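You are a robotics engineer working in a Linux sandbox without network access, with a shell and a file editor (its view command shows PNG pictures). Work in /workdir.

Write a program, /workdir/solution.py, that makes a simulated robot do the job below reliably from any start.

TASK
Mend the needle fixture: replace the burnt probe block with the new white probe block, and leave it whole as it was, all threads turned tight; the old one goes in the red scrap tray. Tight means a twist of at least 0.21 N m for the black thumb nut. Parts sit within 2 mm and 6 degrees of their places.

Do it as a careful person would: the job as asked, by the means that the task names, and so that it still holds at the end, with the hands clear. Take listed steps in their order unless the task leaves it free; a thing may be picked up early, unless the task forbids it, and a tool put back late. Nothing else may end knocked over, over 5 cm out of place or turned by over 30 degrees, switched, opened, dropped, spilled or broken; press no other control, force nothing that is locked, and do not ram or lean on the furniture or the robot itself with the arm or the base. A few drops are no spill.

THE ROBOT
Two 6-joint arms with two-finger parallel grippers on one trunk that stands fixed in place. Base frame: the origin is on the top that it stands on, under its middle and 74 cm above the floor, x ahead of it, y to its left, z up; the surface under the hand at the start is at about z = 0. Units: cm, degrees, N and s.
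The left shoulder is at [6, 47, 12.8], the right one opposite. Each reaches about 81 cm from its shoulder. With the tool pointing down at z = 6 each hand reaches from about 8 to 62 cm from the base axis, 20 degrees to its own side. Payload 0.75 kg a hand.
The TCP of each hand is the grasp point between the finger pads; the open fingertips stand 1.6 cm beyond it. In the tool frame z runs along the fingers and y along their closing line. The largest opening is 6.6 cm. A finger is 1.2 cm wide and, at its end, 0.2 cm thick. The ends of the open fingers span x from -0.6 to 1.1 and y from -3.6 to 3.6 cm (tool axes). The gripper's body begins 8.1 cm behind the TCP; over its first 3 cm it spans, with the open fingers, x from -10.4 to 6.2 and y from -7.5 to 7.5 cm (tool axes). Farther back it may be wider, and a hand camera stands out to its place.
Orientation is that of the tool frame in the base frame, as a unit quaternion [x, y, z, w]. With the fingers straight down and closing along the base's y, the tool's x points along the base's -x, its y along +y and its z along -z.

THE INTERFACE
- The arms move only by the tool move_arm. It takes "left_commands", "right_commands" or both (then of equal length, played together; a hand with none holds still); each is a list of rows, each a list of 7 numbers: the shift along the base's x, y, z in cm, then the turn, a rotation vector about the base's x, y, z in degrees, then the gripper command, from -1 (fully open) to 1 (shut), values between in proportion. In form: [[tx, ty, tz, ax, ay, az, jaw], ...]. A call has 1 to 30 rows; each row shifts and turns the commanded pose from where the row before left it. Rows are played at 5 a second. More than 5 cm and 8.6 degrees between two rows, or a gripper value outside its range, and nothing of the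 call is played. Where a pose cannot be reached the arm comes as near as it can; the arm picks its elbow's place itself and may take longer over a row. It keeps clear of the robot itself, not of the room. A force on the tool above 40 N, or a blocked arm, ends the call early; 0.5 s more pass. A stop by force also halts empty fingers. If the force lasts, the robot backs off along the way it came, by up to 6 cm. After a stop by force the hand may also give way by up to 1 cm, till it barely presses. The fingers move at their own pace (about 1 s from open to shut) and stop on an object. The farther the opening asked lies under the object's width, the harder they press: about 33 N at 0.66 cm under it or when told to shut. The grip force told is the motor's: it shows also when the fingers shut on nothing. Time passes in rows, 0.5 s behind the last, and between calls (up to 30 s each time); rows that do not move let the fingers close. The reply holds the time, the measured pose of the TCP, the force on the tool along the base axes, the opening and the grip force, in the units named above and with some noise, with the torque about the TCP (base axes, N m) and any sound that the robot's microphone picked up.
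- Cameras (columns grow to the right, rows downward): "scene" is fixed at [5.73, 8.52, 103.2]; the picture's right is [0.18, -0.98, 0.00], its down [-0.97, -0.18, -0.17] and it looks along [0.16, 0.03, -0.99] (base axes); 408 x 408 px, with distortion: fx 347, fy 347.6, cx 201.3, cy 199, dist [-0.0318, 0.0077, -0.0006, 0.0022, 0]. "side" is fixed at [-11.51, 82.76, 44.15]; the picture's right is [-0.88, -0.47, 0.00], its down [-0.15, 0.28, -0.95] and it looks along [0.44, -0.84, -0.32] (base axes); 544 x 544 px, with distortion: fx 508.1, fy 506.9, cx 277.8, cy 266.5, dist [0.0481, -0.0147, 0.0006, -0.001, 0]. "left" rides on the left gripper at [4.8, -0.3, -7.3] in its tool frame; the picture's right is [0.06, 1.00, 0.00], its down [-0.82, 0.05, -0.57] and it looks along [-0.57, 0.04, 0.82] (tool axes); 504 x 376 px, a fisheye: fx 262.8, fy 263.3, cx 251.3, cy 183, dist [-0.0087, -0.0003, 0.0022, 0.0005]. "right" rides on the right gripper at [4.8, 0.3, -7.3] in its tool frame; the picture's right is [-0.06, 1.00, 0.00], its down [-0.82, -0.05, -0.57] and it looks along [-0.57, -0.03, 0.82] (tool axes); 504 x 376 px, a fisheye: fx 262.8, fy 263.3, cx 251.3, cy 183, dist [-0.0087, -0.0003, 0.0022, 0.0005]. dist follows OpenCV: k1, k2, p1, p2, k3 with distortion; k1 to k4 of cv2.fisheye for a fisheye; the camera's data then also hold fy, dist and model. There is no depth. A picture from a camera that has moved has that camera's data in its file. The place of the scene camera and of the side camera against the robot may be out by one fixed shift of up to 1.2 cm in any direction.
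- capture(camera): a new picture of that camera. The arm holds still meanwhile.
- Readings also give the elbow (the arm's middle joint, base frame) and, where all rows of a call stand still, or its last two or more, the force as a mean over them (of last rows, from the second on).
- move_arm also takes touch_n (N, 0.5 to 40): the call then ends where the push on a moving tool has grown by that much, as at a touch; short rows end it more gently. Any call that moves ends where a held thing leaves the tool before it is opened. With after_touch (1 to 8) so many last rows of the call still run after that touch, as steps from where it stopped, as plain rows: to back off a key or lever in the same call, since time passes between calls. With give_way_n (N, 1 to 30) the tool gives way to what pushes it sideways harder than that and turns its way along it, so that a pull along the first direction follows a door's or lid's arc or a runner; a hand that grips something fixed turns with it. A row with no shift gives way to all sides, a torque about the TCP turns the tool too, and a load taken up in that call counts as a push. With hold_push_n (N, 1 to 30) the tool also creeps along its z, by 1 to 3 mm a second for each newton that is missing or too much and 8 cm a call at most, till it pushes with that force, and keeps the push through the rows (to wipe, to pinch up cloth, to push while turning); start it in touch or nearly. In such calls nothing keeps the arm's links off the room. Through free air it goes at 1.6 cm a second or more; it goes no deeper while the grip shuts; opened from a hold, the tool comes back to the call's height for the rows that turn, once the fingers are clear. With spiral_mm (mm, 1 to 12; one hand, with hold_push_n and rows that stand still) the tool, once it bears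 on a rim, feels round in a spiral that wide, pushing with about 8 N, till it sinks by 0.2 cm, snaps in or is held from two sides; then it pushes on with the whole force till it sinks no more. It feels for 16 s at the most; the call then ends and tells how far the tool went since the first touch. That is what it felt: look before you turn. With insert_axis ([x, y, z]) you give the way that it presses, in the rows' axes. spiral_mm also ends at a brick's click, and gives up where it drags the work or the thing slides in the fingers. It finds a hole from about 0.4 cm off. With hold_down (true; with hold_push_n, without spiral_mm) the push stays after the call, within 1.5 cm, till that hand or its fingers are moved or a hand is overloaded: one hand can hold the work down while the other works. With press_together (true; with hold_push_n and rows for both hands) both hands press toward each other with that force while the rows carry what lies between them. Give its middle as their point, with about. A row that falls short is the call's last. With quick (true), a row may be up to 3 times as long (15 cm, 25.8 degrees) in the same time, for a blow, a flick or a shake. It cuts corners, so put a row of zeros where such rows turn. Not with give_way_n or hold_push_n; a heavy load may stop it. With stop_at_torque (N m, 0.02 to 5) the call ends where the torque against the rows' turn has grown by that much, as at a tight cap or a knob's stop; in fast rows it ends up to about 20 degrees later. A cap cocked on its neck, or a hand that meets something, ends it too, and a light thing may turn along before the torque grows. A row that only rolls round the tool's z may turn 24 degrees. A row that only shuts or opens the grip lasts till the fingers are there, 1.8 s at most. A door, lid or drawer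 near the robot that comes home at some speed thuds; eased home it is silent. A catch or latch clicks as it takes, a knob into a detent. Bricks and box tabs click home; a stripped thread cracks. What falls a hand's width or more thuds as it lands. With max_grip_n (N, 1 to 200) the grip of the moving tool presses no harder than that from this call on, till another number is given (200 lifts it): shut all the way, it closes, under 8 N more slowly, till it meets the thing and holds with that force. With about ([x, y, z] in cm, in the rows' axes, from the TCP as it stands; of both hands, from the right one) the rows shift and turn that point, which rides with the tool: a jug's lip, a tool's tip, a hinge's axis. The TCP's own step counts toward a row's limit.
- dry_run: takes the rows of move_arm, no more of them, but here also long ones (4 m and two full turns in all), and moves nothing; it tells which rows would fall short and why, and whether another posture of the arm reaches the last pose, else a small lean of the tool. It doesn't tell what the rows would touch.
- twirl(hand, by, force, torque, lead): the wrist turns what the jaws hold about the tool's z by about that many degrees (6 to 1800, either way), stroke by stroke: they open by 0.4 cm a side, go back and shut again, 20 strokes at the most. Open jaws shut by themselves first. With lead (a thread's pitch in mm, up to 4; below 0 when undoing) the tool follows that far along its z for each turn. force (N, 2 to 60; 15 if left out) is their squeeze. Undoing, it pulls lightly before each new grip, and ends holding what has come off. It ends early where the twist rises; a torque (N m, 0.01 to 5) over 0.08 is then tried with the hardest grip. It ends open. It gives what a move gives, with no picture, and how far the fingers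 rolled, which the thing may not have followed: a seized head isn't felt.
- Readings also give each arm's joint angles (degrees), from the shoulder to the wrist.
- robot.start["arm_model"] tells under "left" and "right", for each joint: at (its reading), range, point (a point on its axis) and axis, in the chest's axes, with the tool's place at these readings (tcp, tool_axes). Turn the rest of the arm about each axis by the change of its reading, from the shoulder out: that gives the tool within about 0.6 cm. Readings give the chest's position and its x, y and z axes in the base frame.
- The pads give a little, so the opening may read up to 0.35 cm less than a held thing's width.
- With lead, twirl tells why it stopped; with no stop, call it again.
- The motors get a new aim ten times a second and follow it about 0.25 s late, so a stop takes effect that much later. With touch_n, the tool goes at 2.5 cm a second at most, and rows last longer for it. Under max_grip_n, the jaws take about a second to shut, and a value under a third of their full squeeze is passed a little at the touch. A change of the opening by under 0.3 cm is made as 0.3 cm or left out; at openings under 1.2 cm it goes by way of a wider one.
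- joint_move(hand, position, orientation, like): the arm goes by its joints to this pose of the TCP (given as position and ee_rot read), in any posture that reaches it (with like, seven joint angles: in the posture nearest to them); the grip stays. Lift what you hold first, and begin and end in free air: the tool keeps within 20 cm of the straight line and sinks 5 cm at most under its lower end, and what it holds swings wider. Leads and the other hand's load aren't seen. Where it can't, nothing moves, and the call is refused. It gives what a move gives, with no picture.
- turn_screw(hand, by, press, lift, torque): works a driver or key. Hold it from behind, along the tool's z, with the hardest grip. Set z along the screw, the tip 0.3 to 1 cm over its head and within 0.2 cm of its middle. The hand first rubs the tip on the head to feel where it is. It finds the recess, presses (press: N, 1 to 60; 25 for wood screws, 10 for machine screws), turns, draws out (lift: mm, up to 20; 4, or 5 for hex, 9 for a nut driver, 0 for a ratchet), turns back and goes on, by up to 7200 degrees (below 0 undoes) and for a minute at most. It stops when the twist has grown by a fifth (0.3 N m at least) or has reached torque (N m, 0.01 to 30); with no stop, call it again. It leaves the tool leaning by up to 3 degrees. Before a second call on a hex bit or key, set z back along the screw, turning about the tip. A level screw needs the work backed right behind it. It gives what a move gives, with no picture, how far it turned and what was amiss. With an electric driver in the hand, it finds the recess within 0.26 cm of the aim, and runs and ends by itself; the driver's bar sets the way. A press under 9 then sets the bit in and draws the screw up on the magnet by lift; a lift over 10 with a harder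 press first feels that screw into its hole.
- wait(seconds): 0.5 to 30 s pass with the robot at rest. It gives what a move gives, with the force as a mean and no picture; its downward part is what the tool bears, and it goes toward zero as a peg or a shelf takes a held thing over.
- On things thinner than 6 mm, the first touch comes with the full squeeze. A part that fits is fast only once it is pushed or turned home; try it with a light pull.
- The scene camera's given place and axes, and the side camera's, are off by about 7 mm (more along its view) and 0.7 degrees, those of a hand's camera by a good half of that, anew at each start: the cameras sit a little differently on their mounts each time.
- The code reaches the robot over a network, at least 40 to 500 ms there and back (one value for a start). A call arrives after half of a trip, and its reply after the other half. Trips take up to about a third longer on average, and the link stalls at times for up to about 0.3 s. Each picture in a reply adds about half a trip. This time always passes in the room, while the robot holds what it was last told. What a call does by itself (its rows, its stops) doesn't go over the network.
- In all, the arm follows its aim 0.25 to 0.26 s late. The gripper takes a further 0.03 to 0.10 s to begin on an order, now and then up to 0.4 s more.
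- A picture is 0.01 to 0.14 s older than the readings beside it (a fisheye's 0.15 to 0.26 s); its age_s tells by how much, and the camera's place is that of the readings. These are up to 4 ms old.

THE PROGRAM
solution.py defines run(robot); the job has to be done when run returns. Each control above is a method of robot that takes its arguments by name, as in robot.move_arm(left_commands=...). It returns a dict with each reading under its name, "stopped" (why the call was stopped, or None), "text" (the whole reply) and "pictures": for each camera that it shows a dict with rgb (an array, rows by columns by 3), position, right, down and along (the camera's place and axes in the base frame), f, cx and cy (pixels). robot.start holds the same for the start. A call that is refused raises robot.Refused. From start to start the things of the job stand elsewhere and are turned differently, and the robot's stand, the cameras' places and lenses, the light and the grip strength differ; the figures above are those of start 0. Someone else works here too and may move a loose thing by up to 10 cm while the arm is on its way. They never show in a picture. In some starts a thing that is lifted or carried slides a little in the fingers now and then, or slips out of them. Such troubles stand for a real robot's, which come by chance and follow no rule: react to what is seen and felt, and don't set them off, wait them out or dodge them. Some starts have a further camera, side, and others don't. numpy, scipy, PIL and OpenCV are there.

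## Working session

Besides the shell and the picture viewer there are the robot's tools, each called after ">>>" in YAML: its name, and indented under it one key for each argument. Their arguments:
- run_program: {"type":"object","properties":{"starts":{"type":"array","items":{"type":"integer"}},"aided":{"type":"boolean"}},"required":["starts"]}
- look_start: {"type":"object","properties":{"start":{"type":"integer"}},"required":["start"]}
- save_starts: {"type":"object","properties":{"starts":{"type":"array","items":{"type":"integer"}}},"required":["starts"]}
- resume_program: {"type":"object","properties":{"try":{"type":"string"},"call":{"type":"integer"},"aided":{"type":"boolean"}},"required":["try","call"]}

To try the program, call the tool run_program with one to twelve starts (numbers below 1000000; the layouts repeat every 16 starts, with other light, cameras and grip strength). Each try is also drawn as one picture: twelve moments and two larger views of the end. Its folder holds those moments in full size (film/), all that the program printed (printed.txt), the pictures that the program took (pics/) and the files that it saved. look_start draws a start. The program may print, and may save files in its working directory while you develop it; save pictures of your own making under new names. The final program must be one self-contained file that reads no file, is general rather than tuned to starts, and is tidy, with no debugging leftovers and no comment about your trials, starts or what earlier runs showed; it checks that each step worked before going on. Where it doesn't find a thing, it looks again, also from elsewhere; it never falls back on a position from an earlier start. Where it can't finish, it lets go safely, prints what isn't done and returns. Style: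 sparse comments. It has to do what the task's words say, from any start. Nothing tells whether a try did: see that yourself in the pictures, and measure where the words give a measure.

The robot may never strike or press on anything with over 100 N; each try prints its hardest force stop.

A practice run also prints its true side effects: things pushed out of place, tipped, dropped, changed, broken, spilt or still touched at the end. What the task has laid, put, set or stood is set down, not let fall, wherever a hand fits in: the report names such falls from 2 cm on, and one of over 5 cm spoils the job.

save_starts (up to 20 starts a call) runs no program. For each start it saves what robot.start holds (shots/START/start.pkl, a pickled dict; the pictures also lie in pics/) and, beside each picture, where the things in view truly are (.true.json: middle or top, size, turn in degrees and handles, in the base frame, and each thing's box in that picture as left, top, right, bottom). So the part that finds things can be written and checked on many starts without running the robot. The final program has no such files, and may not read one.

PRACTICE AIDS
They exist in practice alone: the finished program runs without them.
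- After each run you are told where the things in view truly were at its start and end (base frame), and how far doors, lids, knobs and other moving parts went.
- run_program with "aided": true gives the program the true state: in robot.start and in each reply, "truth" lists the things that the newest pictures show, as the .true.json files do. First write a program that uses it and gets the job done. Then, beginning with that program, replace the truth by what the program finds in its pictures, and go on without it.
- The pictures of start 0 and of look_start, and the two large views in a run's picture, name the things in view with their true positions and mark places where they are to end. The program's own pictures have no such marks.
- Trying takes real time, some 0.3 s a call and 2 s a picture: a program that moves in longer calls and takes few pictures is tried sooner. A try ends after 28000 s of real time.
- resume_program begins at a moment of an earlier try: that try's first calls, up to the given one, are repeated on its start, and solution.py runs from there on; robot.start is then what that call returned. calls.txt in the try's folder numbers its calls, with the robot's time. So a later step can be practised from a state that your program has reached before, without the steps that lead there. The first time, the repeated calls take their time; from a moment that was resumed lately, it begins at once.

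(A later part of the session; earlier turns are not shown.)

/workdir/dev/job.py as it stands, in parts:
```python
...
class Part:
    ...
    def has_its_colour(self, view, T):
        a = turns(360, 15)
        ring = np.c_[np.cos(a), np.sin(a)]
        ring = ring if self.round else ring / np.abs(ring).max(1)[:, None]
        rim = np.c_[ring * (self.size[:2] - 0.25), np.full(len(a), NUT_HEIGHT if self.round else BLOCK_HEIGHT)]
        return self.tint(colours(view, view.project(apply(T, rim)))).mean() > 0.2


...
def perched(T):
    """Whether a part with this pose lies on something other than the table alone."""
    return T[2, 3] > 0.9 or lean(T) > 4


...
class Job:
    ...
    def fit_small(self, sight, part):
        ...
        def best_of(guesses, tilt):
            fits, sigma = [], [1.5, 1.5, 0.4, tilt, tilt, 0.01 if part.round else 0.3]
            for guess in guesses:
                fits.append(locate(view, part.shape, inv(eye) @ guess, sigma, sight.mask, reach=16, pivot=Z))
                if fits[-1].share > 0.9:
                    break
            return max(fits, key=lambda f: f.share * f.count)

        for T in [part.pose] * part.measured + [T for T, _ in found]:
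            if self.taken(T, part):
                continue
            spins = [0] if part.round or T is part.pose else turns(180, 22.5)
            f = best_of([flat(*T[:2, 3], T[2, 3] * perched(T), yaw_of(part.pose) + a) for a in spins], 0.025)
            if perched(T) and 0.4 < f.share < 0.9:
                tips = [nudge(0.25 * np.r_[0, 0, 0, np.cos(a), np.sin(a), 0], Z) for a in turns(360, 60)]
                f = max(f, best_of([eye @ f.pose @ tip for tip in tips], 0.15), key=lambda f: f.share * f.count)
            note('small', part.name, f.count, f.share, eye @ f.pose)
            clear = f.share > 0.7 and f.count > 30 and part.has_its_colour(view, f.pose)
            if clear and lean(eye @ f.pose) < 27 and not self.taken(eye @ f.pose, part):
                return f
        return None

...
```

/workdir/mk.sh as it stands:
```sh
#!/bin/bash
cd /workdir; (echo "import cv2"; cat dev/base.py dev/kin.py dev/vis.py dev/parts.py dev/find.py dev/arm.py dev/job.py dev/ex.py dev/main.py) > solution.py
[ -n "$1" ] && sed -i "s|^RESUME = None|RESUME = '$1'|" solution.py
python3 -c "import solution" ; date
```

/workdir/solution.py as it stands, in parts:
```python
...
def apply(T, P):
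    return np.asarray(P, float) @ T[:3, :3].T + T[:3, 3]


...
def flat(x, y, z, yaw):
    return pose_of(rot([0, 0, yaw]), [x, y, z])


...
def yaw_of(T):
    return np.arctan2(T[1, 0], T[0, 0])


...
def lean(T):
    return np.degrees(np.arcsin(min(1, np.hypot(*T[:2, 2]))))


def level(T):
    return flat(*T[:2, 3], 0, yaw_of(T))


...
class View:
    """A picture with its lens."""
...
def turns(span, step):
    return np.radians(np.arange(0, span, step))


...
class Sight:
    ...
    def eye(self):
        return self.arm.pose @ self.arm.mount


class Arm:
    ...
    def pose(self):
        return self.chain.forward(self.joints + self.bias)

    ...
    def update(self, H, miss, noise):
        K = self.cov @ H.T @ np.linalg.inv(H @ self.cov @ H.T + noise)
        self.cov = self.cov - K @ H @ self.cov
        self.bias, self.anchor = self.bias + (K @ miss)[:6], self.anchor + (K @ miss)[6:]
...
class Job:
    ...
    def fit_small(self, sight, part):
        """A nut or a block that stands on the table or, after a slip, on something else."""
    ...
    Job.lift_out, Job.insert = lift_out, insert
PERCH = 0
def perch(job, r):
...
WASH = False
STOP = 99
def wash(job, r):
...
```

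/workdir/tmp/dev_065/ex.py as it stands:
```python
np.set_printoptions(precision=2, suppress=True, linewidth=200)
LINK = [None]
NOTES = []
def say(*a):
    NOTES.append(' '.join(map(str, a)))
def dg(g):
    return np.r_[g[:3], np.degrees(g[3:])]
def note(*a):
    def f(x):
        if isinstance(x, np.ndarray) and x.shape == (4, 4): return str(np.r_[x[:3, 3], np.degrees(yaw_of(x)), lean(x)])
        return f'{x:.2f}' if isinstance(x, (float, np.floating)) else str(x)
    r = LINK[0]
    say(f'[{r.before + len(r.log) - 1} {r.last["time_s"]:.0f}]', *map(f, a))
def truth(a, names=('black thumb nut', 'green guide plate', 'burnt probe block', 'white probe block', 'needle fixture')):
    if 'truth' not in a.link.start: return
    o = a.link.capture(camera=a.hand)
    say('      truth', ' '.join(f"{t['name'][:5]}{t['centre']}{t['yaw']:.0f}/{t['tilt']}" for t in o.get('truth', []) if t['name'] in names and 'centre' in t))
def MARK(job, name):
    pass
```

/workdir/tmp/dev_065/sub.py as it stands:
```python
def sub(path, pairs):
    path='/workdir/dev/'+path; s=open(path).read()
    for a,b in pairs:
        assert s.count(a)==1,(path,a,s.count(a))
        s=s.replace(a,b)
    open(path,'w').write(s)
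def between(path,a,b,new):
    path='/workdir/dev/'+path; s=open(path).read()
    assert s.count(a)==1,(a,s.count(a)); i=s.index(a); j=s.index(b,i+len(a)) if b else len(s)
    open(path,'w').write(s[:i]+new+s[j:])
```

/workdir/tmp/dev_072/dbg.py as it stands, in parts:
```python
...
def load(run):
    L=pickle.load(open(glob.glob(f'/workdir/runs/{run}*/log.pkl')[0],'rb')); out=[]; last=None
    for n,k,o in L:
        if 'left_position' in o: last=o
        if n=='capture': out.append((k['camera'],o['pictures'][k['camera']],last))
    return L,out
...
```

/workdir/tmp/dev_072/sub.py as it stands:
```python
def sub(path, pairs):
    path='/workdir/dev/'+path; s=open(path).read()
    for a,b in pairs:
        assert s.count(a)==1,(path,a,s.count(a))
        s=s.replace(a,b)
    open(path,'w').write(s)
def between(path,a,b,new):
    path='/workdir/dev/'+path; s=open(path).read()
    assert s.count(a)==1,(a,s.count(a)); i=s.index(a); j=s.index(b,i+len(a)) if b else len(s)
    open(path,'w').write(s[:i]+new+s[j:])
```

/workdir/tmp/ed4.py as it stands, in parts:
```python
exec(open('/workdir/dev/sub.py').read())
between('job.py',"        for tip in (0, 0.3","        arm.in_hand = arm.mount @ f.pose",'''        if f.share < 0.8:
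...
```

```bash
cd /workdir && python3 - <<'E'
exec(open('/workdir/dev/sub.py').read())
sub('job.py',[
('''            spins = [0] if part.round or T is part.pose else turns(180, 22.5)
            f = best_of([flat(*T[:2, 3], T[2, 3] * perched(T), yaw_of(part.pose) + a) for a in spins], 0.025)
''','''            spins = [0] if part.round or T is part.pose else turns(180, 22.5)
            start = (T if perched(T) else level(T)) @ flat(0, 0, 0, yaw_of(part.pose) - yaw_of(T))
            f = best_of([start @ flat(0, 0, 0, a) for a in spins], 0.025)
'''),
('''                f = max(f, best_of([eye @ f.pose @ tip for tip in tips], 0.15), key=lambda f: f.share * f.count)
''','''                tipped = best_of([eye @ f.pose @ tip for tip in tips], 0.15)
                f = tipped if tipped.share > f.share + 0.08 else f
''')])
E
./mk.sh; (python3 tmp/smalltest.py 074_start0 074_start1 074_start2 > tmp/o1.txt & python3 tmp/smalltest.py 074_start3 074_start4 074_start5 > tmp/o2.txt; wait); cat tmp/o1.txt tmp/o2.txt | sed 's/074_start//; s/thumb //; s/true //' | grep "NONE\|white\|^3\|^0" | cut -c1-100; sed -i 's/^PERCH = 0/PERCH = 1/' solution.py
```

```text
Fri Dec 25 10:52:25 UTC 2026
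0 86 nut False 0.78 53 lean 10 err [ 0.35 -0.05 -0.33] tilt 14 z 6.6 0.4s
0 88 nut True NONE [(array([25.91, 25.39,  6.6 ]), 14)] 1.2s
0 92 nut False 0.82 56 lean 12 err [ 0.36 -0.02 -0.38] tilt 14 z 6.6 0.5s
0 94 nut True 0.71 48 lean 0 err [ 0.29  0.05 -0.27] tilt 14 z 6.6 0.6s
0 96 nut True 0.88 60 lean 16 err [ 0.34  0.03 -0.12] tilt 14 z 6.6 0.5s
0 100 nut False 0.85 58 lean 10 err [ 0.33 -0.04 -0.44] tilt 14 z 6.6 0.5s
0 102 nut True 0.97 66 lean 7 err [ 0.28 -0.04 -0.55] tilt 14 z 6.6 0.2s
0 104 nut True 0.91 62 lean 16 err [ 0.36  0.01 -0.16] tilt 14 z 6.6 0.3s
0 108 nut False 0.84 57 lean 1 err [ 0.25 -0.03 -0.45] tilt 14 z 6.6 0.5s
0 110 nut True 0.94 64 lean 7 err [ 0.27 -0.07 -0.58] tilt 14 z 6.6 0.2s
0 112 nut True 0.82 56 lean 17 err [ 0.36  0.07 -0.05] tilt 14 z 6.6 0.5s
0 116 nut False 0.87 59 lean 12 err [ 0.37 -0.01 -0.33] tilt 14 z 6.6 0.4s
0 118 nut True NONE [(array([25.91, 25.39,  6.6 ]), 14)] 1.2s
0 121 nut True 0.87 59 lean 16 err [ 0.33  0.   -0.09] tilt 14 z 6.6 0.6s
0 124 nut True 0.78 53 lean 14 err [ 0.32  0.08 -0.09] tilt 14 z 6.6 0.6s
0 126 nut True 0.85 58 lean 9 err [ 0.25  0.08 -0.03] tilt 14 z 6.6 0.2s
2 121 nut True NONE [(array([30.06,  8.46,  6.6 ]), 15)] 0.4s
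3 109 nut False 0.84 57 lean 0 err [ 0.54  0.05 -0.11] tilt 0 z 6.7 0.4s
3 111 nut True 1.00 68 lean 10 err [ 0.5  -0.01 -0.27] tilt 0 z 6.7 0.2s
3 113 nut True 0.81 55 lean 0 err [ 0.51  0.05 -0.06] tilt 0 z 6.7 0.4s
3 115 nut True 0.79 54 lean 1 err [ 0.51  0.04 -0.05] tilt 0 z 6.7 0.4s
5 351 white block False NONE [(array([35.56,  0.28,  5.1 ]), 0)] 0.8s
5 353 white block False 0.98 108 lean 1 err [-0.01 -0.06  0.01] tilt 0 z 5.1 0.2s
5 356 white block True 0.93 102 lean 12 err [ 0.03  0.09 -0.36] tilt 0 z 5.1 0.2s
5 361 white block True 0.84 98 lean 8 err [0.14 0.11 0.01] tilt 0 z 5.1 0.5s
5 365 white block True 0.84 98 lean 1 err [ 0.09 -0.03 -0.  ] tilt 0 z 5.1 0.5s
5 367 white block True 0.84 98 lean 0 err [ 0.09 -0.04  0.04] tilt 0 z 5.1 0.5s
5 371 white block True 0.91 105 lean 0 err [ 0.12 -0.   -0.01] tilt 0 z 5.1 0.2s
```

```bash
cd /workdir && python3 - <<'E'
exec(open('/workdir/dev/sub.py').read())
sub('job.py',[
('''            clear = f.share > 0.7 and f.count > 30 and part.has_its_colour(view, f.pose)
''','''            least = 0.6 if T is part.pose and perched(T) else 0.7
            clear = f.share > least and f.count > 30 and part.has_its_colour(view, f.pose)
''')])
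E
./mk.sh; sed -i 's/^PERCH = 0/PERCH = 1/; s/^STOP = 99/STOP = 7/' solution.py
```

```text
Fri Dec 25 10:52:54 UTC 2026
```

>>> run_program:
  starts: [0,2,3,4,6,7,8,9]
  aided: true

```text
start 0: the program ran to its end; ended at 681 s after 437 calls; force stops 0; side effects: none; picture: runs/075_start0/film.png
truly, at the start (base frame, cm): needle fixture middle [28.0, 20.5, 3.5], turned -90.0 degrees; blue probe block middle [27.7, 25.5, 3.9], turned -90.0 degrees; white probe block middle [20.7, 0.4, 2.1], turned -17.0 degrees; yellow probe block middle [27.7, 15.5, 3.9], turned -90.0 degrees; green guide plate middle [27.7, 20.5, 4.3], turned -90.0 degrees; black thumb nut middle [27.7, 29.3, 6.4], turned -90.0 degrees; black thumb nut middle [27.7, 11.7, 6.4], turned -90.0 degrees; burnt probe block middle [27.7, 20.5, 3.9], turned -90.0 degrees; red scrap tray top [21.9, -22.4, 0.4], turned -136.0 degrees; fixture leaflet middle [51.0, 3.0, 13.3], turned -94.0 degrees; red scrap tray middle [21.9, -22.4, 1.4], turned -136.0 degrees; needle bin middle [58.5, 57.0, 3.0], turned -90.0 degrees
truly, at the end (base frame, cm): needle fixture middle [28.1, 20.4, 3.5], turned -90.0 degrees; blue probe block middle [27.7, 25.4, 3.9], turned -90.0 degrees; white probe block middle [27.7, 20.5, 3.9], turned -90.0 degrees; yellow probe block middle [27.7, 15.4, 3.9], turned -90.0 degrees; green guide plate middle [39.3, 37.0, 1.3], turned -59.0 degrees; black thumb nut middle [8.2, 20.2, 0.8], turned -73.0 degrees; black thumb nut middle [12.1, 13.0, 0.8], turned -13.0 degrees; burnt probe block middle [22.1, -22.9, 2.5], turned -46.0 degrees; red scrap tray top [21.9, -22.4, 0.4], turned -136.0 degrees; red scrap tray middle [21.9, -22.4, 1.4],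 turned -136.0 degrees; needle bin middle [58.5, 57.0, 3.0], turned -90.0 degrees
dropped thumb nut [ 4.  -0.9] 1.8 [([-5.1, -1.2, 6.6], 13), ([8.5, 0.6, 6.3], 0)]
test slip
dropped burnt block [0.1 2.1] 4.9 [([-4.7, 13.8, 2.1], 0)]
test slip
dropped white block [ 0.1 -2.4] 5.0 [([3.5, -3.0, 5.1], 0)]
test slip
elbow -48.53 48.78
ALL DONE [27.5 20.3] [ 21.5 -22.8] [27.5 20.3]

start 2: the program ran to its end; ended at 592 s after 376 calls; force stops 0; side effects: none; picture: runs/075_start2/film.png
truly, at the start (base frame, cm): needle fixture middle [31.6, 3.8, 3.5], turned -90.0 degrees; blue probe block middle [31.3, 8.8, 3.9], turned -90.0 degrees; white probe block middle [24.2, -23.4, 2.1], turned 140.0 degrees; yellow probe block middle [31.3, -1.2, 3.9], turned -90.0 degrees; green guide plate middle [31.3, 3.8, 4.3], turned -90.0 degrees; black thumb nut middle [31.3, 12.6, 6.4], turned -90.0 degrees; black thumb nut middle [31.3, -5.0, 6.4], turned -90.0 degrees; burnt probe block middle [31.3, 3.8, 3.9], turned -90.0 degrees; red scrap tray top [13.7, -6.3, 0.4], turned -112.0 degrees; fixture leaflet middle [55.7, -12.8, 13.3], turned -106.0 degrees; red scrap tray middle [13.7, -6.3, 1.4], turned -112.0 degrees
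truly, at the end (base frame, cm): needle fixture middle [31.6, 3.8, 3.5], turned -90.0 degrees; blue probe block middle [31.3, 8.8, 3.9], turned -90.0 degrees; white probe block middle [16.7, 8.0, 2.1], turned 140.0 degrees; yellow probe block middle [31.3, -1.2, 3.9], turned -90.0 degrees; green guide plate middle [6.5, 18.1, 1.3], turned -166.0 degrees; black thumb nut middle [21.8, 25.0, 0.8], turned -62.0 degrees; black thumb nut middle [25.0, -19.1, 0.8], turned -90.0 degrees; burnt probe block middle [30.9, 3.8, 3.9], turned -90.0 degrees; red scrap tray top [13.7, -6.3, 0.4], turned -112.0 degrees; needle bin middle [63.5, 42.0, 3.0], turned -90.0 degrees; fixture leaflet middle [55.7, -12.8, 13.3], turned -106.0 degrees; red scrap tray middle [13.7, -6.3, 1.4], turned -112.0 degrees
dropped thumb nut [ 3.9 -0.8] 1.9 [([-4.9, -1.4, 6.6], 17), ([8.7, 0.4, 6.4], 0)]
test slip
dropped burnt block [-0.5  1.9] 4.6 [([-0.2, -0.9, 3.9], 60)]
test slip
the hand has come down on something
the hand did not come to rest at the burnt block
the burnt block is not where it was
the hand has come down on something
the hand has come down on something
NOT DONE scrap the burnt block

start 3: the program ran to its end; ended at 586 s after 398 calls; force stops 0; side effects: none; picture: runs/075_start3/film.png
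truly, at the start (base frame, cm): needle fixture middle [30.1, 7.6, 3.5], turned -97.0 degrees; blue probe block middle [30.3, 12.6, 3.9], turned -97.0 degrees; white probe block middle [17.9, -17.5, 2.1], turned -36.0 degrees; yellow probe block middle [29.1, 2.6, 3.9], turned -97.0 degrees; green guide plate middle [29.7, 7.6, 4.3], turned -97.0 degrees; black thumb nut middle [30.8, 16.3, 6.4], turned -97.0 degrees; black thumb nut middle [28.7, -1.1, 6.4], turned -97.0 degrees; burnt probe block middle [29.7, 7.6, 3.9], turned -97.0 degrees; red scrap tray top [3.0, -12.2, 0.4], turned -2.0 degrees; fixture leaflet middle [51.0, 1.0, 13.3], turned -97.0 degrees; red scrap tray middle [3.0, -12.2, 1.4], turned -2.0 degrees
truly, at the end (base frame, cm): needle fixture middle [30.0, 7.6, 3.5], turned -97.0 degrees; blue probe block middle [30.3, 12.6, 3.9], turned -97.0 degrees; white probe block middle [29.7, 8.1, 4.4], turned -7.0 degrees; yellow probe block middle [29.1, 2.6, 3.9], turned -97.0 degrees; green guide plate middle [23.2, 28.4, 1.3], turned -127.0 degrees; black thumb nut middle [15.0, 14.6, 0.8], turned -70.0 degrees; black thumb nut middle [24.9, -14.7, 0.8], turned -96.0 degrees; burnt probe block middle [3.0, -13.2, 2.5], turned -3.0 degrees; red scrap tray top [3.0, -12.2, 0.4], turned -2.0 degrees; needle bin middle [58.5, 47.0, 3.0], turned -90.0 degrees; red scrap tray middle [3.0, -12.2, 1.4], turned -2.0 degrees
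dropped thumb nut [3.5 0. ] 2.9 [([-4.5, 0.1, 6.7], 0), ([9.5, 0.2, 6.4], 0)]
test slip
dropped burnt block [-0.2  2.3] 2.9 [([0.7, 2.0, 5.1], 0)]
test slip
dropped white block [ 0.6 -2.1] 4.5 [([0.8, 0.6, 4.0], 55)]
test slip
the white block has slipped out of the fingers
the white block is not where it was
the white block is out of reach
the white block is out of reach
the white block is out of reach
NOT DONE fit the white block

start 4: the program ran to its end; ended at 576 s after 383 calls; force stops 0; side effects: none; picture: runs/075_start4/film.png
truly, at the start (base frame, cm): needle fixture middle [33.9, 5.7, 3.5], turned -92.0 degrees; blue probe block middle [33.8, 10.7, 3.9], turned -92.0 degrees; white probe block middle [26.6, -15.9, 2.1], turned -54.0 degrees; yellow probe block middle [33.4, 0.8, 3.9], turned -92.0 degrees; green guide plate middle [33.6, 5.8, 4.3], turned -92.0 degrees; black thumb nut middle [34.0, 14.5, 6.4], turned -92.0 degrees; black thumb nut middle [33.2, -3.0, 6.4], turned -92.0 degrees; burnt probe block middle [33.6, 5.8, 3.9], turned -92.0 degrees; red scrap tray top [19.1, -2.9, 0.4], turned 69.0 degrees; fixture leaflet middle [53.8, 6.8, 13.3], turned -88.0 degrees; red scrap tray middle [19.1, -2.9, 1.4], turned 69.0 degrees
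truly, at the end (base frame, cm): needle fixture middle [33.8, 5.7, 3.5], turned -93.0 degrees; blue probe block middle [33.7, 10.7, 3.9], turned -93.0 degrees; white probe block middle [33.5, 5.7, 3.9], turned 87.0 degrees; yellow probe block middle [33.2, 0.7, 3.9], turned -93.0 degrees; green guide plate middle [16.0, 21.8, 1.3], turned -63.0 degrees; black thumb nut middle [25.1, 26.7, 0.8], turned -56.0 degrees; black thumb nut middle [30.0, -16.3, 0.8], turned -94.0 degrees; burnt probe block middle [19.3, -2.9, 2.5], turned -111.0 degrees; red scrap tray top [19.1, -2.9, 0.4], turned 69.0 degrees; needle bin middle [63.5, 47.0, 3.0], turned -90.0 degrees; fixture leaflet middle [53.8, 6.8, 13.3], turned -88.0 degrees; red scrap tray middle [19.1, -2.9, 1.4], turned 69.0 degrees
dropped thumb nut [ 3.4 -0.6] 2.5 [([-5.0, -1.1, 6.6], 18), ([9.1, 0.3, 6.4], 0)]
test slip
dropped burnt block [-0.2 -1.9] 3.4 [([0.5, -2.1, 5.1], 0)]
test slip
dropped white block [ 0.6 -1.1] 3.4 [([1.3, -1.2, 5.1], 0)]
test slip
elbow -48.51 48.51
ALL DONE [33.6  5.9] [19.3 -2.6] [33.7  6. ]

start 6: the program ran to its end; ended at 830 s after 490 calls; force stops 0; side effects: none; picture: runs/075_start6/film.png
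truly, at the start (base frame, cm): needle fixture middle [22.2, 13.4, 3.5], turned -104.0 degrees; blue probe block middle [23.0, 18.3, 3.9], turned -104.0 degrees; white probe block middle [26.6, -12.3, 2.1], turned 66.0 degrees; yellow probe block middle [20.6, 8.6, 3.9], turned -104.0 degrees; green guide plate middle [21.8, 13.5, 4.3], turned -104.0 degrees; black thumb nut middle [23.9, 22.0, 6.4], turned -104.0 degrees; black thumb nut middle [19.8, 4.9, 6.4], turned -104.0 degrees; burnt probe block middle [21.8, 13.5, 3.9], turned -104.0 degrees; red scrap tray top [10.0, -13.9, 0.4], turned 94.0 degrees; fixture leaflet middle [46.1, -9.8, 13.3], turned -78.0 degrees; red scrap tray middle [10.0, -13.9, 1.4], turned 94.0 degrees
truly, at the end (base frame, cm): needle fixture middle [22.2, 13.4, 3.5], turned -104.0 degrees; blue probe block middle [23.0, 18.3, 3.9], turned -103.0 degrees; white probe block middle [22.1, 13.5, 4.6], turned 98.0 degrees; yellow probe block middle [20.6, 8.6, 3.9], turned -104.0 degrees; green guide plate middle [37.6, 34.4, 1.3], turned -73.0 degrees; black thumb nut middle [7.6, 19.7, 0.8], turned -89.0 degrees; black thumb nut middle [27.4, 37.3, 0.8], turned -100.0 degrees; burnt probe block middle [9.6, -15.5, 2.5], turned -176.0 degrees; red scrap tray top [10.0, -13.9, 0.4], turned 94.0 degrees; needle bin middle [58.5, 47.0, 3.0], turned -90.0 degrees; fixture leaflet middle [46.1, -9.8, 13.3], turned -78.0 degrees; red scrap tray middle [10.0, -13.9, 1.4], turned 94.0 degrees
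dropped thumb nut [4.  0.8] 1.9 [([-4.8, 1.0, 6.6], 17), ([8.8, -0.0, 6.4], 0)]
test slip
the thumb nut is not where it was
dropped burnt block [ 0.2 -2.8] 3.2 [([0.2, -3.9, 5.1], 0)]
test slip
dropped white block [-1.  -1.6] 4.3 [([-0.2, -0.2, 4.8], 30)]
test slip
the white block is not where it was
the white block is not where it was
the white block is not where it was
the white block is not where it was
the white block is not where it was
NOT DONE fit the white block

start 7: the program ran to its end; ended at 650 s after 380 calls; force stops 0; side effects: none; picture: runs/075_start7/film.png
truly, at the start (base frame, cm): needle fixture middle [36.6, 2.5, 3.5], turned -84.0 degrees; blue probe block middle [35.8, 7.5, 3.9], turned -84.0 degrees; white probe block middle [26.5, -13.2, 2.1], turned 135.0 degrees; yellow probe block middle [36.8, -2.5, 3.9], turned -84.0 degrees; green guide plate middle [36.3, 2.5, 4.3], turned -84.0 degrees; black thumb nut middle [35.4, 11.2, 6.4], turned -84.0 degrees; black thumb nut middle [37.1, -6.3, 6.4], turned -84.0 degrees; burnt probe block middle [36.3, 2.5, 3.9], turned -84.0 degrees; red scrap tray top [14.3, 0.5, 0.4], turned -13.0 degrees; fixture leaflet middle [60.1, -8.8, 13.3], turned -89.0 degrees; red scrap tray middle [14.3, 0.5, 1.4], turned -13.0 degrees
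truly, at the end (base frame, cm): needle fixture middle [36.5, 2.4, 3.5], turned -85.0 degrees; blue probe block middle [35.7, 7.4, 3.9], turned -85.0 degrees; white probe block middle [26.6, -6.1, 2.1], turned 139.0 degrees; yellow probe block middle [36.6, -2.6, 3.9], turned -85.0 degrees; green guide plate middle [22.4, 24.6, 1.3], turned -55.0 degrees; black thumb nut middle [20.4, 11.6, 0.8], turned -56.0 degrees; black thumb nut middle [31.8, -20.1, 0.8], turned -89.0 degrees; burnt probe block middle [36.6, 2.5, 3.9], turned -85.0 degrees; red scrap tray top [14.3, 0.5, 0.4], turned -13.0 degrees; needle bin middle [63.5, 52.0, 3.0], turned -90.0 degrees
the white block is not where it was
dropped thumb nut [2.4 0.2] 1.9 [([-6.2, 0.6, 6.6], 17), ([9.1, 0.1, 6.3], 0)]
test slip
dropped burnt block [-0.7 -0.8] 4.9 [([0.5, 0.9, 3.9], 60)]
test slip
the hand has come down on something
the hand did not come to rest at the burnt block
the burnt block is not where it was
the burnt block is not where it was
the burnt block is not where it was
NOT DONE scrap the burnt block

start 8: the program ran to its end; ended at 606 s after 329 calls; force stops 0; side effects: none; picture: runs/075_start8/film.png
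truly, at the start (base frame, cm): needle fixture middle [35.8, 15.1, 3.5], turned -102.0 degrees; blue probe block middle [36.5, 20.1, 3.9], turned -102.0 degrees; white probe block middle [20.4, -5.5, 2.1], turned -49.0 degrees; yellow probe block middle [34.3, 10.3, 3.9], turned -102.0 degrees; green guide plate middle [35.4, 15.2, 4.3], turned -102.0 degrees; black thumb nut middle [37.3, 23.8, 6.4], turned -102.0 degrees; black thumb nut middle [33.5, 6.6, 6.4], turned -102.0 degrees; burnt probe block middle [35.4, 15.2, 3.9], turned -102.0 degrees; red scrap tray top [15.8, 8.2, 0.4], turned 94.0 degrees; red scrap tray middle [15.8, 8.2, 1.4], turned 94.0 degrees; fixture leaflet middle [56.9, 6.4, 13.3], turned -85.0 degrees
truly, at the end (base frame, cm): needle fixture middle [35.8, 15.1, 3.5], turned -102.0 degrees; blue probe block middle [36.5, 20.1, 3.9], turned -102.0 degrees; white probe block middle [20.4, -5.5, 2.1], turned -49.0 degrees; yellow probe block middle [34.3, 10.3, 3.9], turned -102.0 degrees; green guide plate middle [3.8, 18.8, 1.3], turned -162.0 degrees; black thumb nut middle [17.8, 23.0, 0.8], turned 133.0 degrees; black thumb nut middle [23.8, 31.1, 0.8], turned -137.0 degrees; burnt probe block middle [32.5, 15.1, 5.1], turned -105.0 degrees; red scrap tray top [15.8, 8.2, 0.4], turned 94.0 degrees; red scrap tray middle [15.8, 8.2, 1.4], turned 94.0 degrees; needle bin middle [63.5, 57.0, 3.0], turned -90.0 degrees
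dropped thumb nut [ 3.8 -1. ] 2.8 [([-9.3, -12.5, 0.8], 180), ([8.7, -0.0, 6.4], 0)]
test slip
dropped burnt block [ 0.8 -2.2] 4.2 [([0.6, -2.3, 5.1], 0)]
test slip
the hand has come down on something
the hand has come down on something
the hand has come down on something
the fingers missed the burnt block
the fingers missed the burnt block
NOT DONE scrap the burnt block

start 9: the program ran to its end; ended at 599 s after 402 calls; force stops 0; side effects: none; picture: runs/075_start9/film.png
truly, at the start (base frame, cm): needle fixture middle [27.1, 15.4, 3.5], turned -56.0 degrees; blue probe block middle [24.0, 19.4, 3.9], turned -56.0 degrees; white probe block middle [27.7, -7.4, 2.1], turned -104.0 degrees; yellow probe block middle [29.6, 11.1, 3.9], turned -56.0 degrees; green guide plate middle [26.8, 15.2, 4.3], turned -56.0 degrees; black thumb nut middle [21.9, 22.5, 6.4], turned -56.0 degrees; black thumb nut middle [31.8, 7.9, 6.4], turned -56.0 degrees; burnt probe block middle [26.8, 15.2, 3.9], turned -56.0 degrees; red scrap tray top [15.5, -12.6, 0.4], turned -141.0 degrees; fixture leaflet middle [51.7, 8.4, 13.3], turned -94.0 degrees; red scrap tray middle [15.5, -12.6, 1.4], turned -141.0 degrees; needle bin middle [58.5, 57.0, 3.0], turned -90.0 degrees
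truly, at the end (base frame, cm): needle fixture middle [27.1, 15.4, 3.5], turned -56.0 degrees; blue probe block middle [24.0, 19.4, 3.9], turned -56.0 degrees; white probe block middle [26.8, 15.2, 3.9], turned -56.0 degrees; yellow probe block middle [29.6, 11.1, 3.9], turned -56.0 degrees; green guide plate middle [28.1, 36.7, 1.3], turned -26.0 degrees; black thumb nut middle [8.0, 19.9, 0.8], turned -45.0 degrees; black thumb nut middle [12.0, 13.1, 0.8], turned 8.0 degrees; burnt probe block middle [15.2, -13.2, 2.5], turned -141.0 degrees; red scrap tray top [15.5, -12.6, 0.4], turned -141.0 degrees; needle bin middle [58.5, 57.0, 3.0], turned -90.0 degrees; red scrap tray middle [15.5, -12.6, 1.4], turned -141.0 degrees; fixture leaflet middle [51.7, 8.4, 13.3], turned -94.0 degrees
dropped thumb nut [ 2.6 -0.2] 2.0 [([-6.3, -0.4, 6.6], 17), ([8.9, 0.1, 6.4], 0)]
test slip
dropped burnt block [1.1 2.2] 3.9 [([1.0, 2.0, 5.1], 0)]
test slip
dropped white block [-0.1 -2.4] 5.0 [([0.3, -2.9, 5.1], 0)]
test slip
elbow -48.5 48.81
ALL DONE [26.9 15.3] [ 15.5 -12.4] [26.9 15.3]
```

```bash
cd /workdir && f(){ awk "/DROPPED $2/,0" runs/075_start$1/notes.txt | grep -v "followed\|lift \|learn\|\] see \|sink" | sed 's/needl.*\(white[^ ]* [^ ]* [^ ]*\).*\(burnt.*\)/\1 \2/' | awk '!($3=="small" && $7<0.6)' | head -$3 | cut -c1-130; echo -----; }; f 8 burnt 22; f 2 burnt 36; f 6 white 26
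```

```text
[247 465] DROPPED burnt block [ 0.84 -2.2 ] 4.16
[247 465] SNAG test slip
      truth white[20.4, -5.5, 2.1]-49/0 burnt[33.1, 14.9, 5.1]-107/0
[255 474] seated 75 0.62 [-0.41 -0.    0.09 -0.04  0.11  0.28]
[257 478] small burnt block 93 0.85 [ 32.89  15.32   2.74 -14.75   0.84]
[260 482] small burnt block 90 0.82 [ 33.13  15.47   2.96 -13.82  13.56]
[262 485] small burnt block 81 0.69 [ 32.97  15.29   3.07 -11.98  13.56]
[265 490] small burnt block 84 0.70 [ 32.96  15.5    3.18 -12.68  13.8 ]
[266 493] SNAG the hand has come down on something
      truth white[20.4, -5.5, 2.1]-49/0 burnt[33.2, 14.5, 5.3]-105/10
[270 502] small burnt block 75 0.76 [ 33.5   15.44   3.29 -17.92  14.19]
[272 505] small burnt block 80 0.81 [ 33.2   15.2    3.29 -17.05   1.15]
[274 508] small burnt block 73 0.65 [ 33.24  15.17   3.45 -17.56   0.93]
[275 510] SNAG the hand has come down on something
      truth white[20.4, -5.5, 2.1]-49/0 burnt[33.5, 15.0, 5.1]-108/2
[279 520] small burnt block 92 0.84 [ 33.14  15.66   3.77 -16.76   9.3 ]
[282 526] small burnt block 93 0.85 [ 33.    15.53   3.78 -14.03   0.54]
[284 529] small burnt block 87 0.77 [ 33.1   15.61   3.43 -18.71   0.35]
[287 533] small burnt block 86 0.77 [ 33.11  15.59   3.32 -18.26   0.55]
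[292 543] small burnt block 79 0.69 [ 32.85  15.56   3.38 -18.14   0.69]
[296 551] small burnt block 92 0.81 [ 33.1   15.57   3.31 -18.71   0.85]
[299 557] small burnt block 77 0.66 [ 33.23  15.37   3.34 -17.66   0.5 ]
-----
[264 429] DROPPED burnt block [-0.51  1.88] 4.63
[264 429] SNAG test slip
      truth white[16.7, 8.0, 2.1]140/0 burnt[30.8, 3.9, 3.9]-90/60
[272 436] seated 83 0.69 [-0.66  0.44  0.81  0.09 -0.48  0.35]
[274 439] small burnt block 103 0.79 [31.51  4.37  2.93 -0.35  0.5 ]
[277 444] small burnt block 102 0.90 [31.41  5.39  2.86 -0.73 12.11]
[279 447] small burnt block 106 0.80 [31.35  4.29  2.33 -1.18 10.33]
[281 449] small burnt block 85 0.81 [31.96  4.61  1.87  0.52  5.95]
[281 449] small burnt block 81 0.82 [32.38  4.76  3.15 91.48  5.99]
[285 455] small burnt block 86 0.87 [32.81  3.87  3.27 88.02 18.01]
[289 460] small burnt block 71 0.64 [32.69  3.91  3.34 92.01 18.33]
[290 462] SNAG the hand has come down on something
      truth white[16.7, 8.0, 2.1]140/0 burnt[30.9, 3.8, 3.9]-90/62
[294 470] small burnt block 70 0.71 [31.72  3.41  3.55 89.11 18.2 ]
[297 474] small burnt block 76 0.67 [32.1   3.44  3.72 85.67 17.89]
[299 476] small burnt block 74 0.76 [31.38  3.48  3.88 88.89 19.38]
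[301 479] small burnt block 91 0.81 [30.95  3.3   4.49 89.19  5.17]
[305 484] small burnt block 99 0.77 [31.34  3.21  4.27 90.01 17.89]
[310 490] small burnt block 85 0.86 [32.3   2.97  4.2  88.46 21.96]
[315 497] small burnt block 74 0.75 [31.77  2.8   4.53 89.76 21.05]
[320 504] small burnt block 69 0.70 [31.68  2.72  4.55 91.91 21.26]
[325 510] small burnt block 78 0.80 [31.71  2.71  4.74 90.42 20.72]
[325 510] SNAG the hand did not come to rest at the burnt block
      truth white[16.7, 8.0, 2.1]140/0 burnt[30.9, 3.8, 3.9]-90/61
[329 515] small burnt block 42 0.68 [31.43  2.58  5.02 93.26 21.23]
[331 517] small burnt block 48 0.79 [31.36  3.18  5.3  89.56 21.04]
[333 519] small burnt block 53 0.90 [31.37  3.29  5.3  89.27 20.91]
[335 521] small burnt block 46 0.74 [31.38  3.2   5.35 88.29 20.92]
[337 523] small burnt block 53 0.90 [31.4   3.27  5.23 89.54 20.09]
[339 525] small burnt block 51 0.78 [31.39  3.17  5.25 88.96 19.95]
[341 527] small burnt block 60 0.90 [31.39  3.1   5.37 88.96 19.75]
[343 528] small burnt block 49 0.99 [31.23  2.33  5.32 87.22 23.1 ]
[345 530] small burnt block 93 0.85 [29.96  2.03  6.3  87.51 10.16]
[345 530] small burnt block 83 0.69 [  31.73    4.13    3.24 -179.98    0.88]
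[345 530] small burnt block 94 0.66 [ 19.53   6.3    0.02 134.93   0.05]
[345 530] small burnt block 67 0.61 [ 38.73   1.9   -0.05 106.34   0.32]
-----
[365 622] DROPPED white block [-0.97 -1.62] 4.31
[365 622] SNAG test slip
      truth white[22.0, 13.6, 4.8]100/30 burnt[9.6, -15.5, 2.5]-176/0
[373 631] seated 56 0.49 [-0.03 -0.06  0.11  0.08  0.04  0.12]
[375 634] small white block 83 0.73 [ 21.76  13.81   2.8  120.35   0.64]
[378 638] small white block 83 0.72 [ 21.5   14.08   2.99 104.61  21.16]
[380 641] small white block 113 0.98 [21.42 14.18  3.05 98.64 31.85]
[380 641] small white block 85 0.77 [ 22.59  13.16   2.74 105.79   0.15]
[382 644] small white block 104 0.77 [21.5  14.2   3.22 99.64 26.82]
[385 648] small white block 112 0.96 [21.37 14.24  2.8  98.35 32.54]
[385 648] small white block 96 0.87 [ 22.28  13.54   3.32 102.78   0.56]
[387 652] small white block 85 0.77 [ 22.32  13.45   3.46 103.9   17.27]
[390 656] small white block 84 0.76 [ 22.2   13.48   3.28 111.37  34.07]
[390 656] SNAG the white block is not where it was
      truth white[22.0, 13.6, 4.8]100/30 burnt[9.6, -15.5, 2.5]-176/0
[397 664] seated 57 0.51 [ 0.53 -0.05  0.78  0.03  0.19  0.43]
[401 673] small white block 104 0.79 [  21.82   13.86    3.21 -179.25    0.35]
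[404 678] small white block 90 0.69 [  21.79   13.82    2.87 -170.64    0.47]
[407 684] small white block 71 0.63 [  22.03   14.36    2.82 -176.68    0.26]
[410 689] small white block 96 0.73 [  21.87   13.54    2.66 -171.92    0.41]
[413 694] small white block 78 0.74 [  22.1    13.49    2.29 -173.68   18.62]
[416 698] small white block 73 0.69 [  22.57   12.77    2.01 -166.78   18.59]
[416 698] SNAG the white block is not where it was
      truth white[22.0, 13.6, 4.8]100/30 burnt[9.6, -15.5, 2.5]-176/0
[423 711] seated 61 0.55 [-0.06 -0.07  0.71  0.08  0.09  0.61]
[425 715] small white block 91 0.70 [  22.42   13.32    2.79 -156.      0.39]
-----
```

```bash
cd /workdir && (python3 tmp/smalls.py 075_start0 075_start2 075_start3 075_start4 & python3 tmp/smalls.py 075_start6 075_start7 075_start8 075_start9; wait); cat > tmp/smalltest.py <<'E'
import sys, glob, pickle, time
g = {'__name__': 'x'}; exec(open('/workdir/solution.py').read(), g); globals().update({k: v for k, v in g.items() if k != '__name__'})
N = []
g['note'] = lambda *a: N.append(a)
class S: pass
lk = S(); lk.start = lk.last = pickle.load(open('/workdir/shots/0/start.pkl', 'rb'))
names = ['black thumb nut'] * 2 + ['', 'burnt probe block', 'white probe block']
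def samples(fns, kinds=(3, 4)):
  for fn in fns:
    for d in pickle.load(open(f'/workdir/tmp/small_{fn}.pkl', 'rb')):
        if d['k'] not in kinds: continue
        job = Job(lk); job.fixture, job.tray = d['fixture'], d['tray']
        for p, q in zip(job.parts, d['parts']): vars(p).update(q)
        s = S(); s.view, s.eye, s.mask = View(d['pic']), d['eye'], d['mask']
        part = job.parts[d['k']]
        fx = [t for t in d['truth'] if t['name'] == 'needle fixture' and 'centre' in t]
        off = (apply(job.fixture, [0, 0.3, 0])[:2] - fx[0]['centre'][:2]) if fx else np.zeros(2)
        tr = [(np.array(t['centre']) + np.r_[off, 0], t['tilt'], t['yaw']) for t in d['truth'] if t['name'] == names[d['k']] and 'centre' in t]
        tr.sort(key=lambda t: np.linalg.norm(t[0][:2] - part.pose[:2, 3]))
        if tr: yield fn, d, job, s, part, tr[0]
if __name__ == '__main__':
    for fn, d, job, s, part, tr in samples(sys.argv[1:]):
        if s.eye[2, 3] < 19: continue
        was = part.measured; part.measured = False; part.pose = level(part.pose); t = time.time()
        f = job.fit_small(s, part)
        head = f'{fn[2:3]}/{fn[9:]} {d["call"]} {part.name[:5]} h{s.eye[2,3]:.0f} tilt {tr[1]} z {tr[0][2]}'
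        if f:
            T = s.eye @ f.pose; c = apply(T, [0, 0, 0.8 if part.round else 2.1])
            dy = (np.degrees(yaw_of(T)) - tr[2] + 90) % 180 - 90
            ok = np.linalg.norm(c - tr[0]) < 0.7 and abs(dy) < 8 and abs(lean(T) - tr[1]) < 8
            print('ok  ' if ok else 'BAD ', head, f'{f.share:.2f}', f.count, 'lean', round(lean(T)), 'err', (c - tr[0]).round(1), round(dy))
        else: print('none', head)
E
cat > tmp/st.sh <<'E'
cd /workdir; ./mk.sh >/dev/null; (python3 tmp/smalltest.py 074_start{0,1,2,3,4,5} 075_start{0,2,3} > tmp/o1.txt & python3 tmp/smalltest.py 075_start{4,6,7,8,9} > tmp/o2.txt; wait); cat tmp/o1.txt tmp/o2.txt > tmp/o.txt
awk '{k=$1 (($7==0)?" upright":" tilted"); c[k]++} END{for(k in c) print k, c[k]}' tmp/o.txt | sort
E
bash tmp/st.sh; grep -v "^ok" tmp/o.txt | head -70
```

```text
075_start0 18 438 438
075_start2 34 377 377
075_start3 17 399 399
075_start4 13 384 384
075_start6 48 491 491
075_start7 35 381 381
075_start8 29 330 330
075_start9 12 403 403
BAD tilted 39
BAD upright 3
none tilted 19
none upright 7
ok upright 31
none 4/5 351 white h22 tilt 0 z 5.1
BAD  4/5 356 white h22 tilt 0 z 5.1 0.75 100 lean 1 err [-1.1  0.5  0.3] -84
none 5/0 253 burnt h22 tilt 0 z 2.1
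none 5/0 255 burnt h22 tilt 0 z 2.1
none 5/0 258 burnt h22 tilt 0 z 2.1
none 5/0 360 white h22 tilt 0 z 5.1
none 5/0 362 white h22 tilt 0 z 5.1
BAD  5/2 274 burnt h22 tilt 60 z 3.9 0.79 103 lean 0 err [0.3 0.6 1.1] 90
BAD  5/2 277 burnt h23 tilt 60 z 3.9 0.89 101 lean 12 err [0.4 1.2 1. ] 89
BAD  5/2 294 burnt h24 tilt 61 z 3.9 0.77 85 lean 1 err [ 0.5 -0.4  1.3] -89
none 5/2 329 burnt h21 tilt 61 z 3.9
BAD  5/2 331 burnt h22 tilt 61 z 3.9 0.86 50 lean 0 err [0.3 0.3 0.9] 90
none 5/2 333 burnt h22 tilt 61 z 3.9
none 5/2 335 burnt h22 tilt 61 z 3.9
none 5/2 337 burnt h22 tilt 61 z 3.9
BAD  5/2 339 burnt h22 tilt 61 z 3.9 0.80 49 lean 0 err [0.3 0.  0.9] 90
none 5/2 341 burnt h22 tilt 61 z 3.9
none 5/2 343 burnt h22 tilt 61 z 3.9
none 5/2 345 burnt h23 tilt 61 z 3.9
BAD  5/2 354 burnt h22 tilt 61 z 3.9 0.86 95 lean 1 err [-0.4  0.2  1.4] 0
BAD  5/2 357 burnt h24 tilt 61 z 3.9 0.82 109 lean 1 err [0.3 0.6 1.1] 90
BAD  5/2 370 burnt h22 tilt 61 z 3.9 0.73 80 lean 0 err [ 0.8 -0.9  1.4] 87
BAD  5/3 360 white h22 tilt 55 z 4.0 0.83 113 lean 7 err [-1.5  0.1  1. ] -1
BAD  5/3 363 white h22 tilt 55 z 4.0 0.75 99 lean 4 err [-0.4  0.7  1.4] -90
BAD  5/3 383 white h22 tilt 87 z 5.5 0.73 103 lean 1 err [10.5 -2.4 -3.4] 46
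none 5/3 386 white h19 tilt 31 z 4.4
BAD  5/3 390 white h22 tilt 31 z 4.4 0.74 69 lean 0 err [ 18.  -11.5  -2.2] 70
none 5/4 351 white h22 tilt 0 z 5.1
BAD  5/4 356 white h23 tilt 0 z 5.1 0.73 92 lean 1 err [-1.1  0.4 -0.2] -89
BAD  5/6 375 white h23 tilt 30 z 4.8 0.73 83 lean 1 err [-0.5  0.3  0.1] 20
BAD  5/6 378 white h23 tilt 30 z 4.8 0.75 83 lean 1 err [-0.4  0.6 -0.1] 88
BAD  5/6 380 white h23 tilt 30 z 4.8 0.77 85 lean 0 err [ 0.3 -0.3  0. ] 6
none 5/6 382 white h23 tilt 30 z 4.8
BAD  5/6 385 white h23 tilt 30 z 4.8 0.87 96 lean 1 err [0.  0.1 0.6] 3
none 5/6 387 white h24 tilt 30 z 4.8
none 5/6 390 white h22 tilt 30 z 4.8
none 5/6 399 white h23 tilt 30 z 4.8
BAD  5/6 401 white h23 tilt 30 z 4.8 0.79 104 lean 0 err [-0.4  0.4  0.5] 81
BAD  5/6 404 white h23 tilt 30 z 4.8 0.73 95 lean 0 err [-0.1  0.4  0.2] 89
BAD  5/6 407 white h23 tilt 30 z 4.8 0.80 68 lean 1 err [15.2 10.7 -0. ] -82
BAD  5/6 410 white h23 tilt 30 z 4.8 0.70 90 lean 1 err [ 0.1 -0.   0.4] -90
none 5/6 425 white h23 tilt 30 z 4.8
BAD  5/6 427 white h23 tilt 30 z 4.8 0.73 94 lean 1 err [-0.3  0.3  0.5] 88
BAD  5/6 430 white h23 tilt 30 z 4.8 0.76 100 lean 1 err [ 0.2 -0.4  0.5] -87
BAD  5/6 433 white h23 tilt 30 z 4.8 0.81 85 lean 11 err [14.1 10.3 -0.2] -79
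BAD  5/6 436 white h24 tilt 30 z 4.8 0.73 80 lean 0 err [-0.3  0.6  0.6] 89
BAD  5/6 439 white h22 tilt 30 z 4.8 0.71 77 lean 0 err [-0.8  0.5  0.1] 5
none 5/6 441 white h23 tilt 30 z 4.8
BAD  5/6 455 white h22 tilt 49 z 4.6 0.73 93 lean 1 err [-0.6  0.5  0.7] 89
BAD  5/6 458 white h23 tilt 49 z 4.6 0.75 83 lean 13 err [-2.3  3.4 -0. ] -22
BAD  5/6 472 white h23 tilt 49 z 4.6 0.79 87 lean 0 err [-0.6  0.5  0.8] 89
none 5/6 475 white h23 tilt 49 z 4.6
BAD  5/6 478 white h23 tilt 49 z 4.6 0.73 96 lean 0 err [-0.5  0.   0.2] 6
BAD  5/6 481 white h22 tilt 49 z 4.6 0.71 93 lean 14 err [-0.9  0.5  0.3] 41
none 5/6 484 white h21 tilt 49 z 4.6
BAD  5/7 266 burnt h22 tilt 60 z 3.9 0.85 94 lean 6 err [-1.2  0.1  1. ] -1
BAD  5/7 269 burnt h23 tilt 60 z 3.9 0.87 99 lean 4 err [-1.2 -0.   0.9] 0
none 5/7 276 burnt h22 tilt 61 z 3.9
BAD  5/7 316 burnt h22 tilt 61 z 3.9 0.91 103 lean 10 err [-0.4 -1.7  0.9] -90
BAD  5/7 319 burnt h23 tilt 61 z 3.9 0.77 83 lean 12 err [-0.6 -0.3  1.3] 4
BAD  5/7 335 burnt h22 tilt 61 z 3.9 0.73 84 lean 0 err [-1.1  0.   1.4] 0
BAD  5/7 338 burnt h23 tilt 61 z 3.9 0.79 90 lean 16 err [-0.5 -1.7  1.1] -90
BAD  5/7 340 burnt h21 tilt 61 z 3.9 0.73 86 lean 16 err [-1.  -1.3  0.9] -1
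BAD  5/7 344 burnt h22 tilt 61 z 3.9 0.74 86 lean 0 err [-0.8 -1.1  1. ] -90
none 5/7 357 burnt h22 tilt 61 z 3.9
BAD  5/7 359 burnt h22 tilt 61 z 3.9 0.83 113 lean 25 err [-1.1 -0.6  1.2] 1
none 5/7 362 burnt h21 tilt 61 z 3.9
BAD  5/8 257 burnt h22 tilt 0 z 5.1 0.85 93 lean 1 err [-0.3  0.6 -0.3] -88
```

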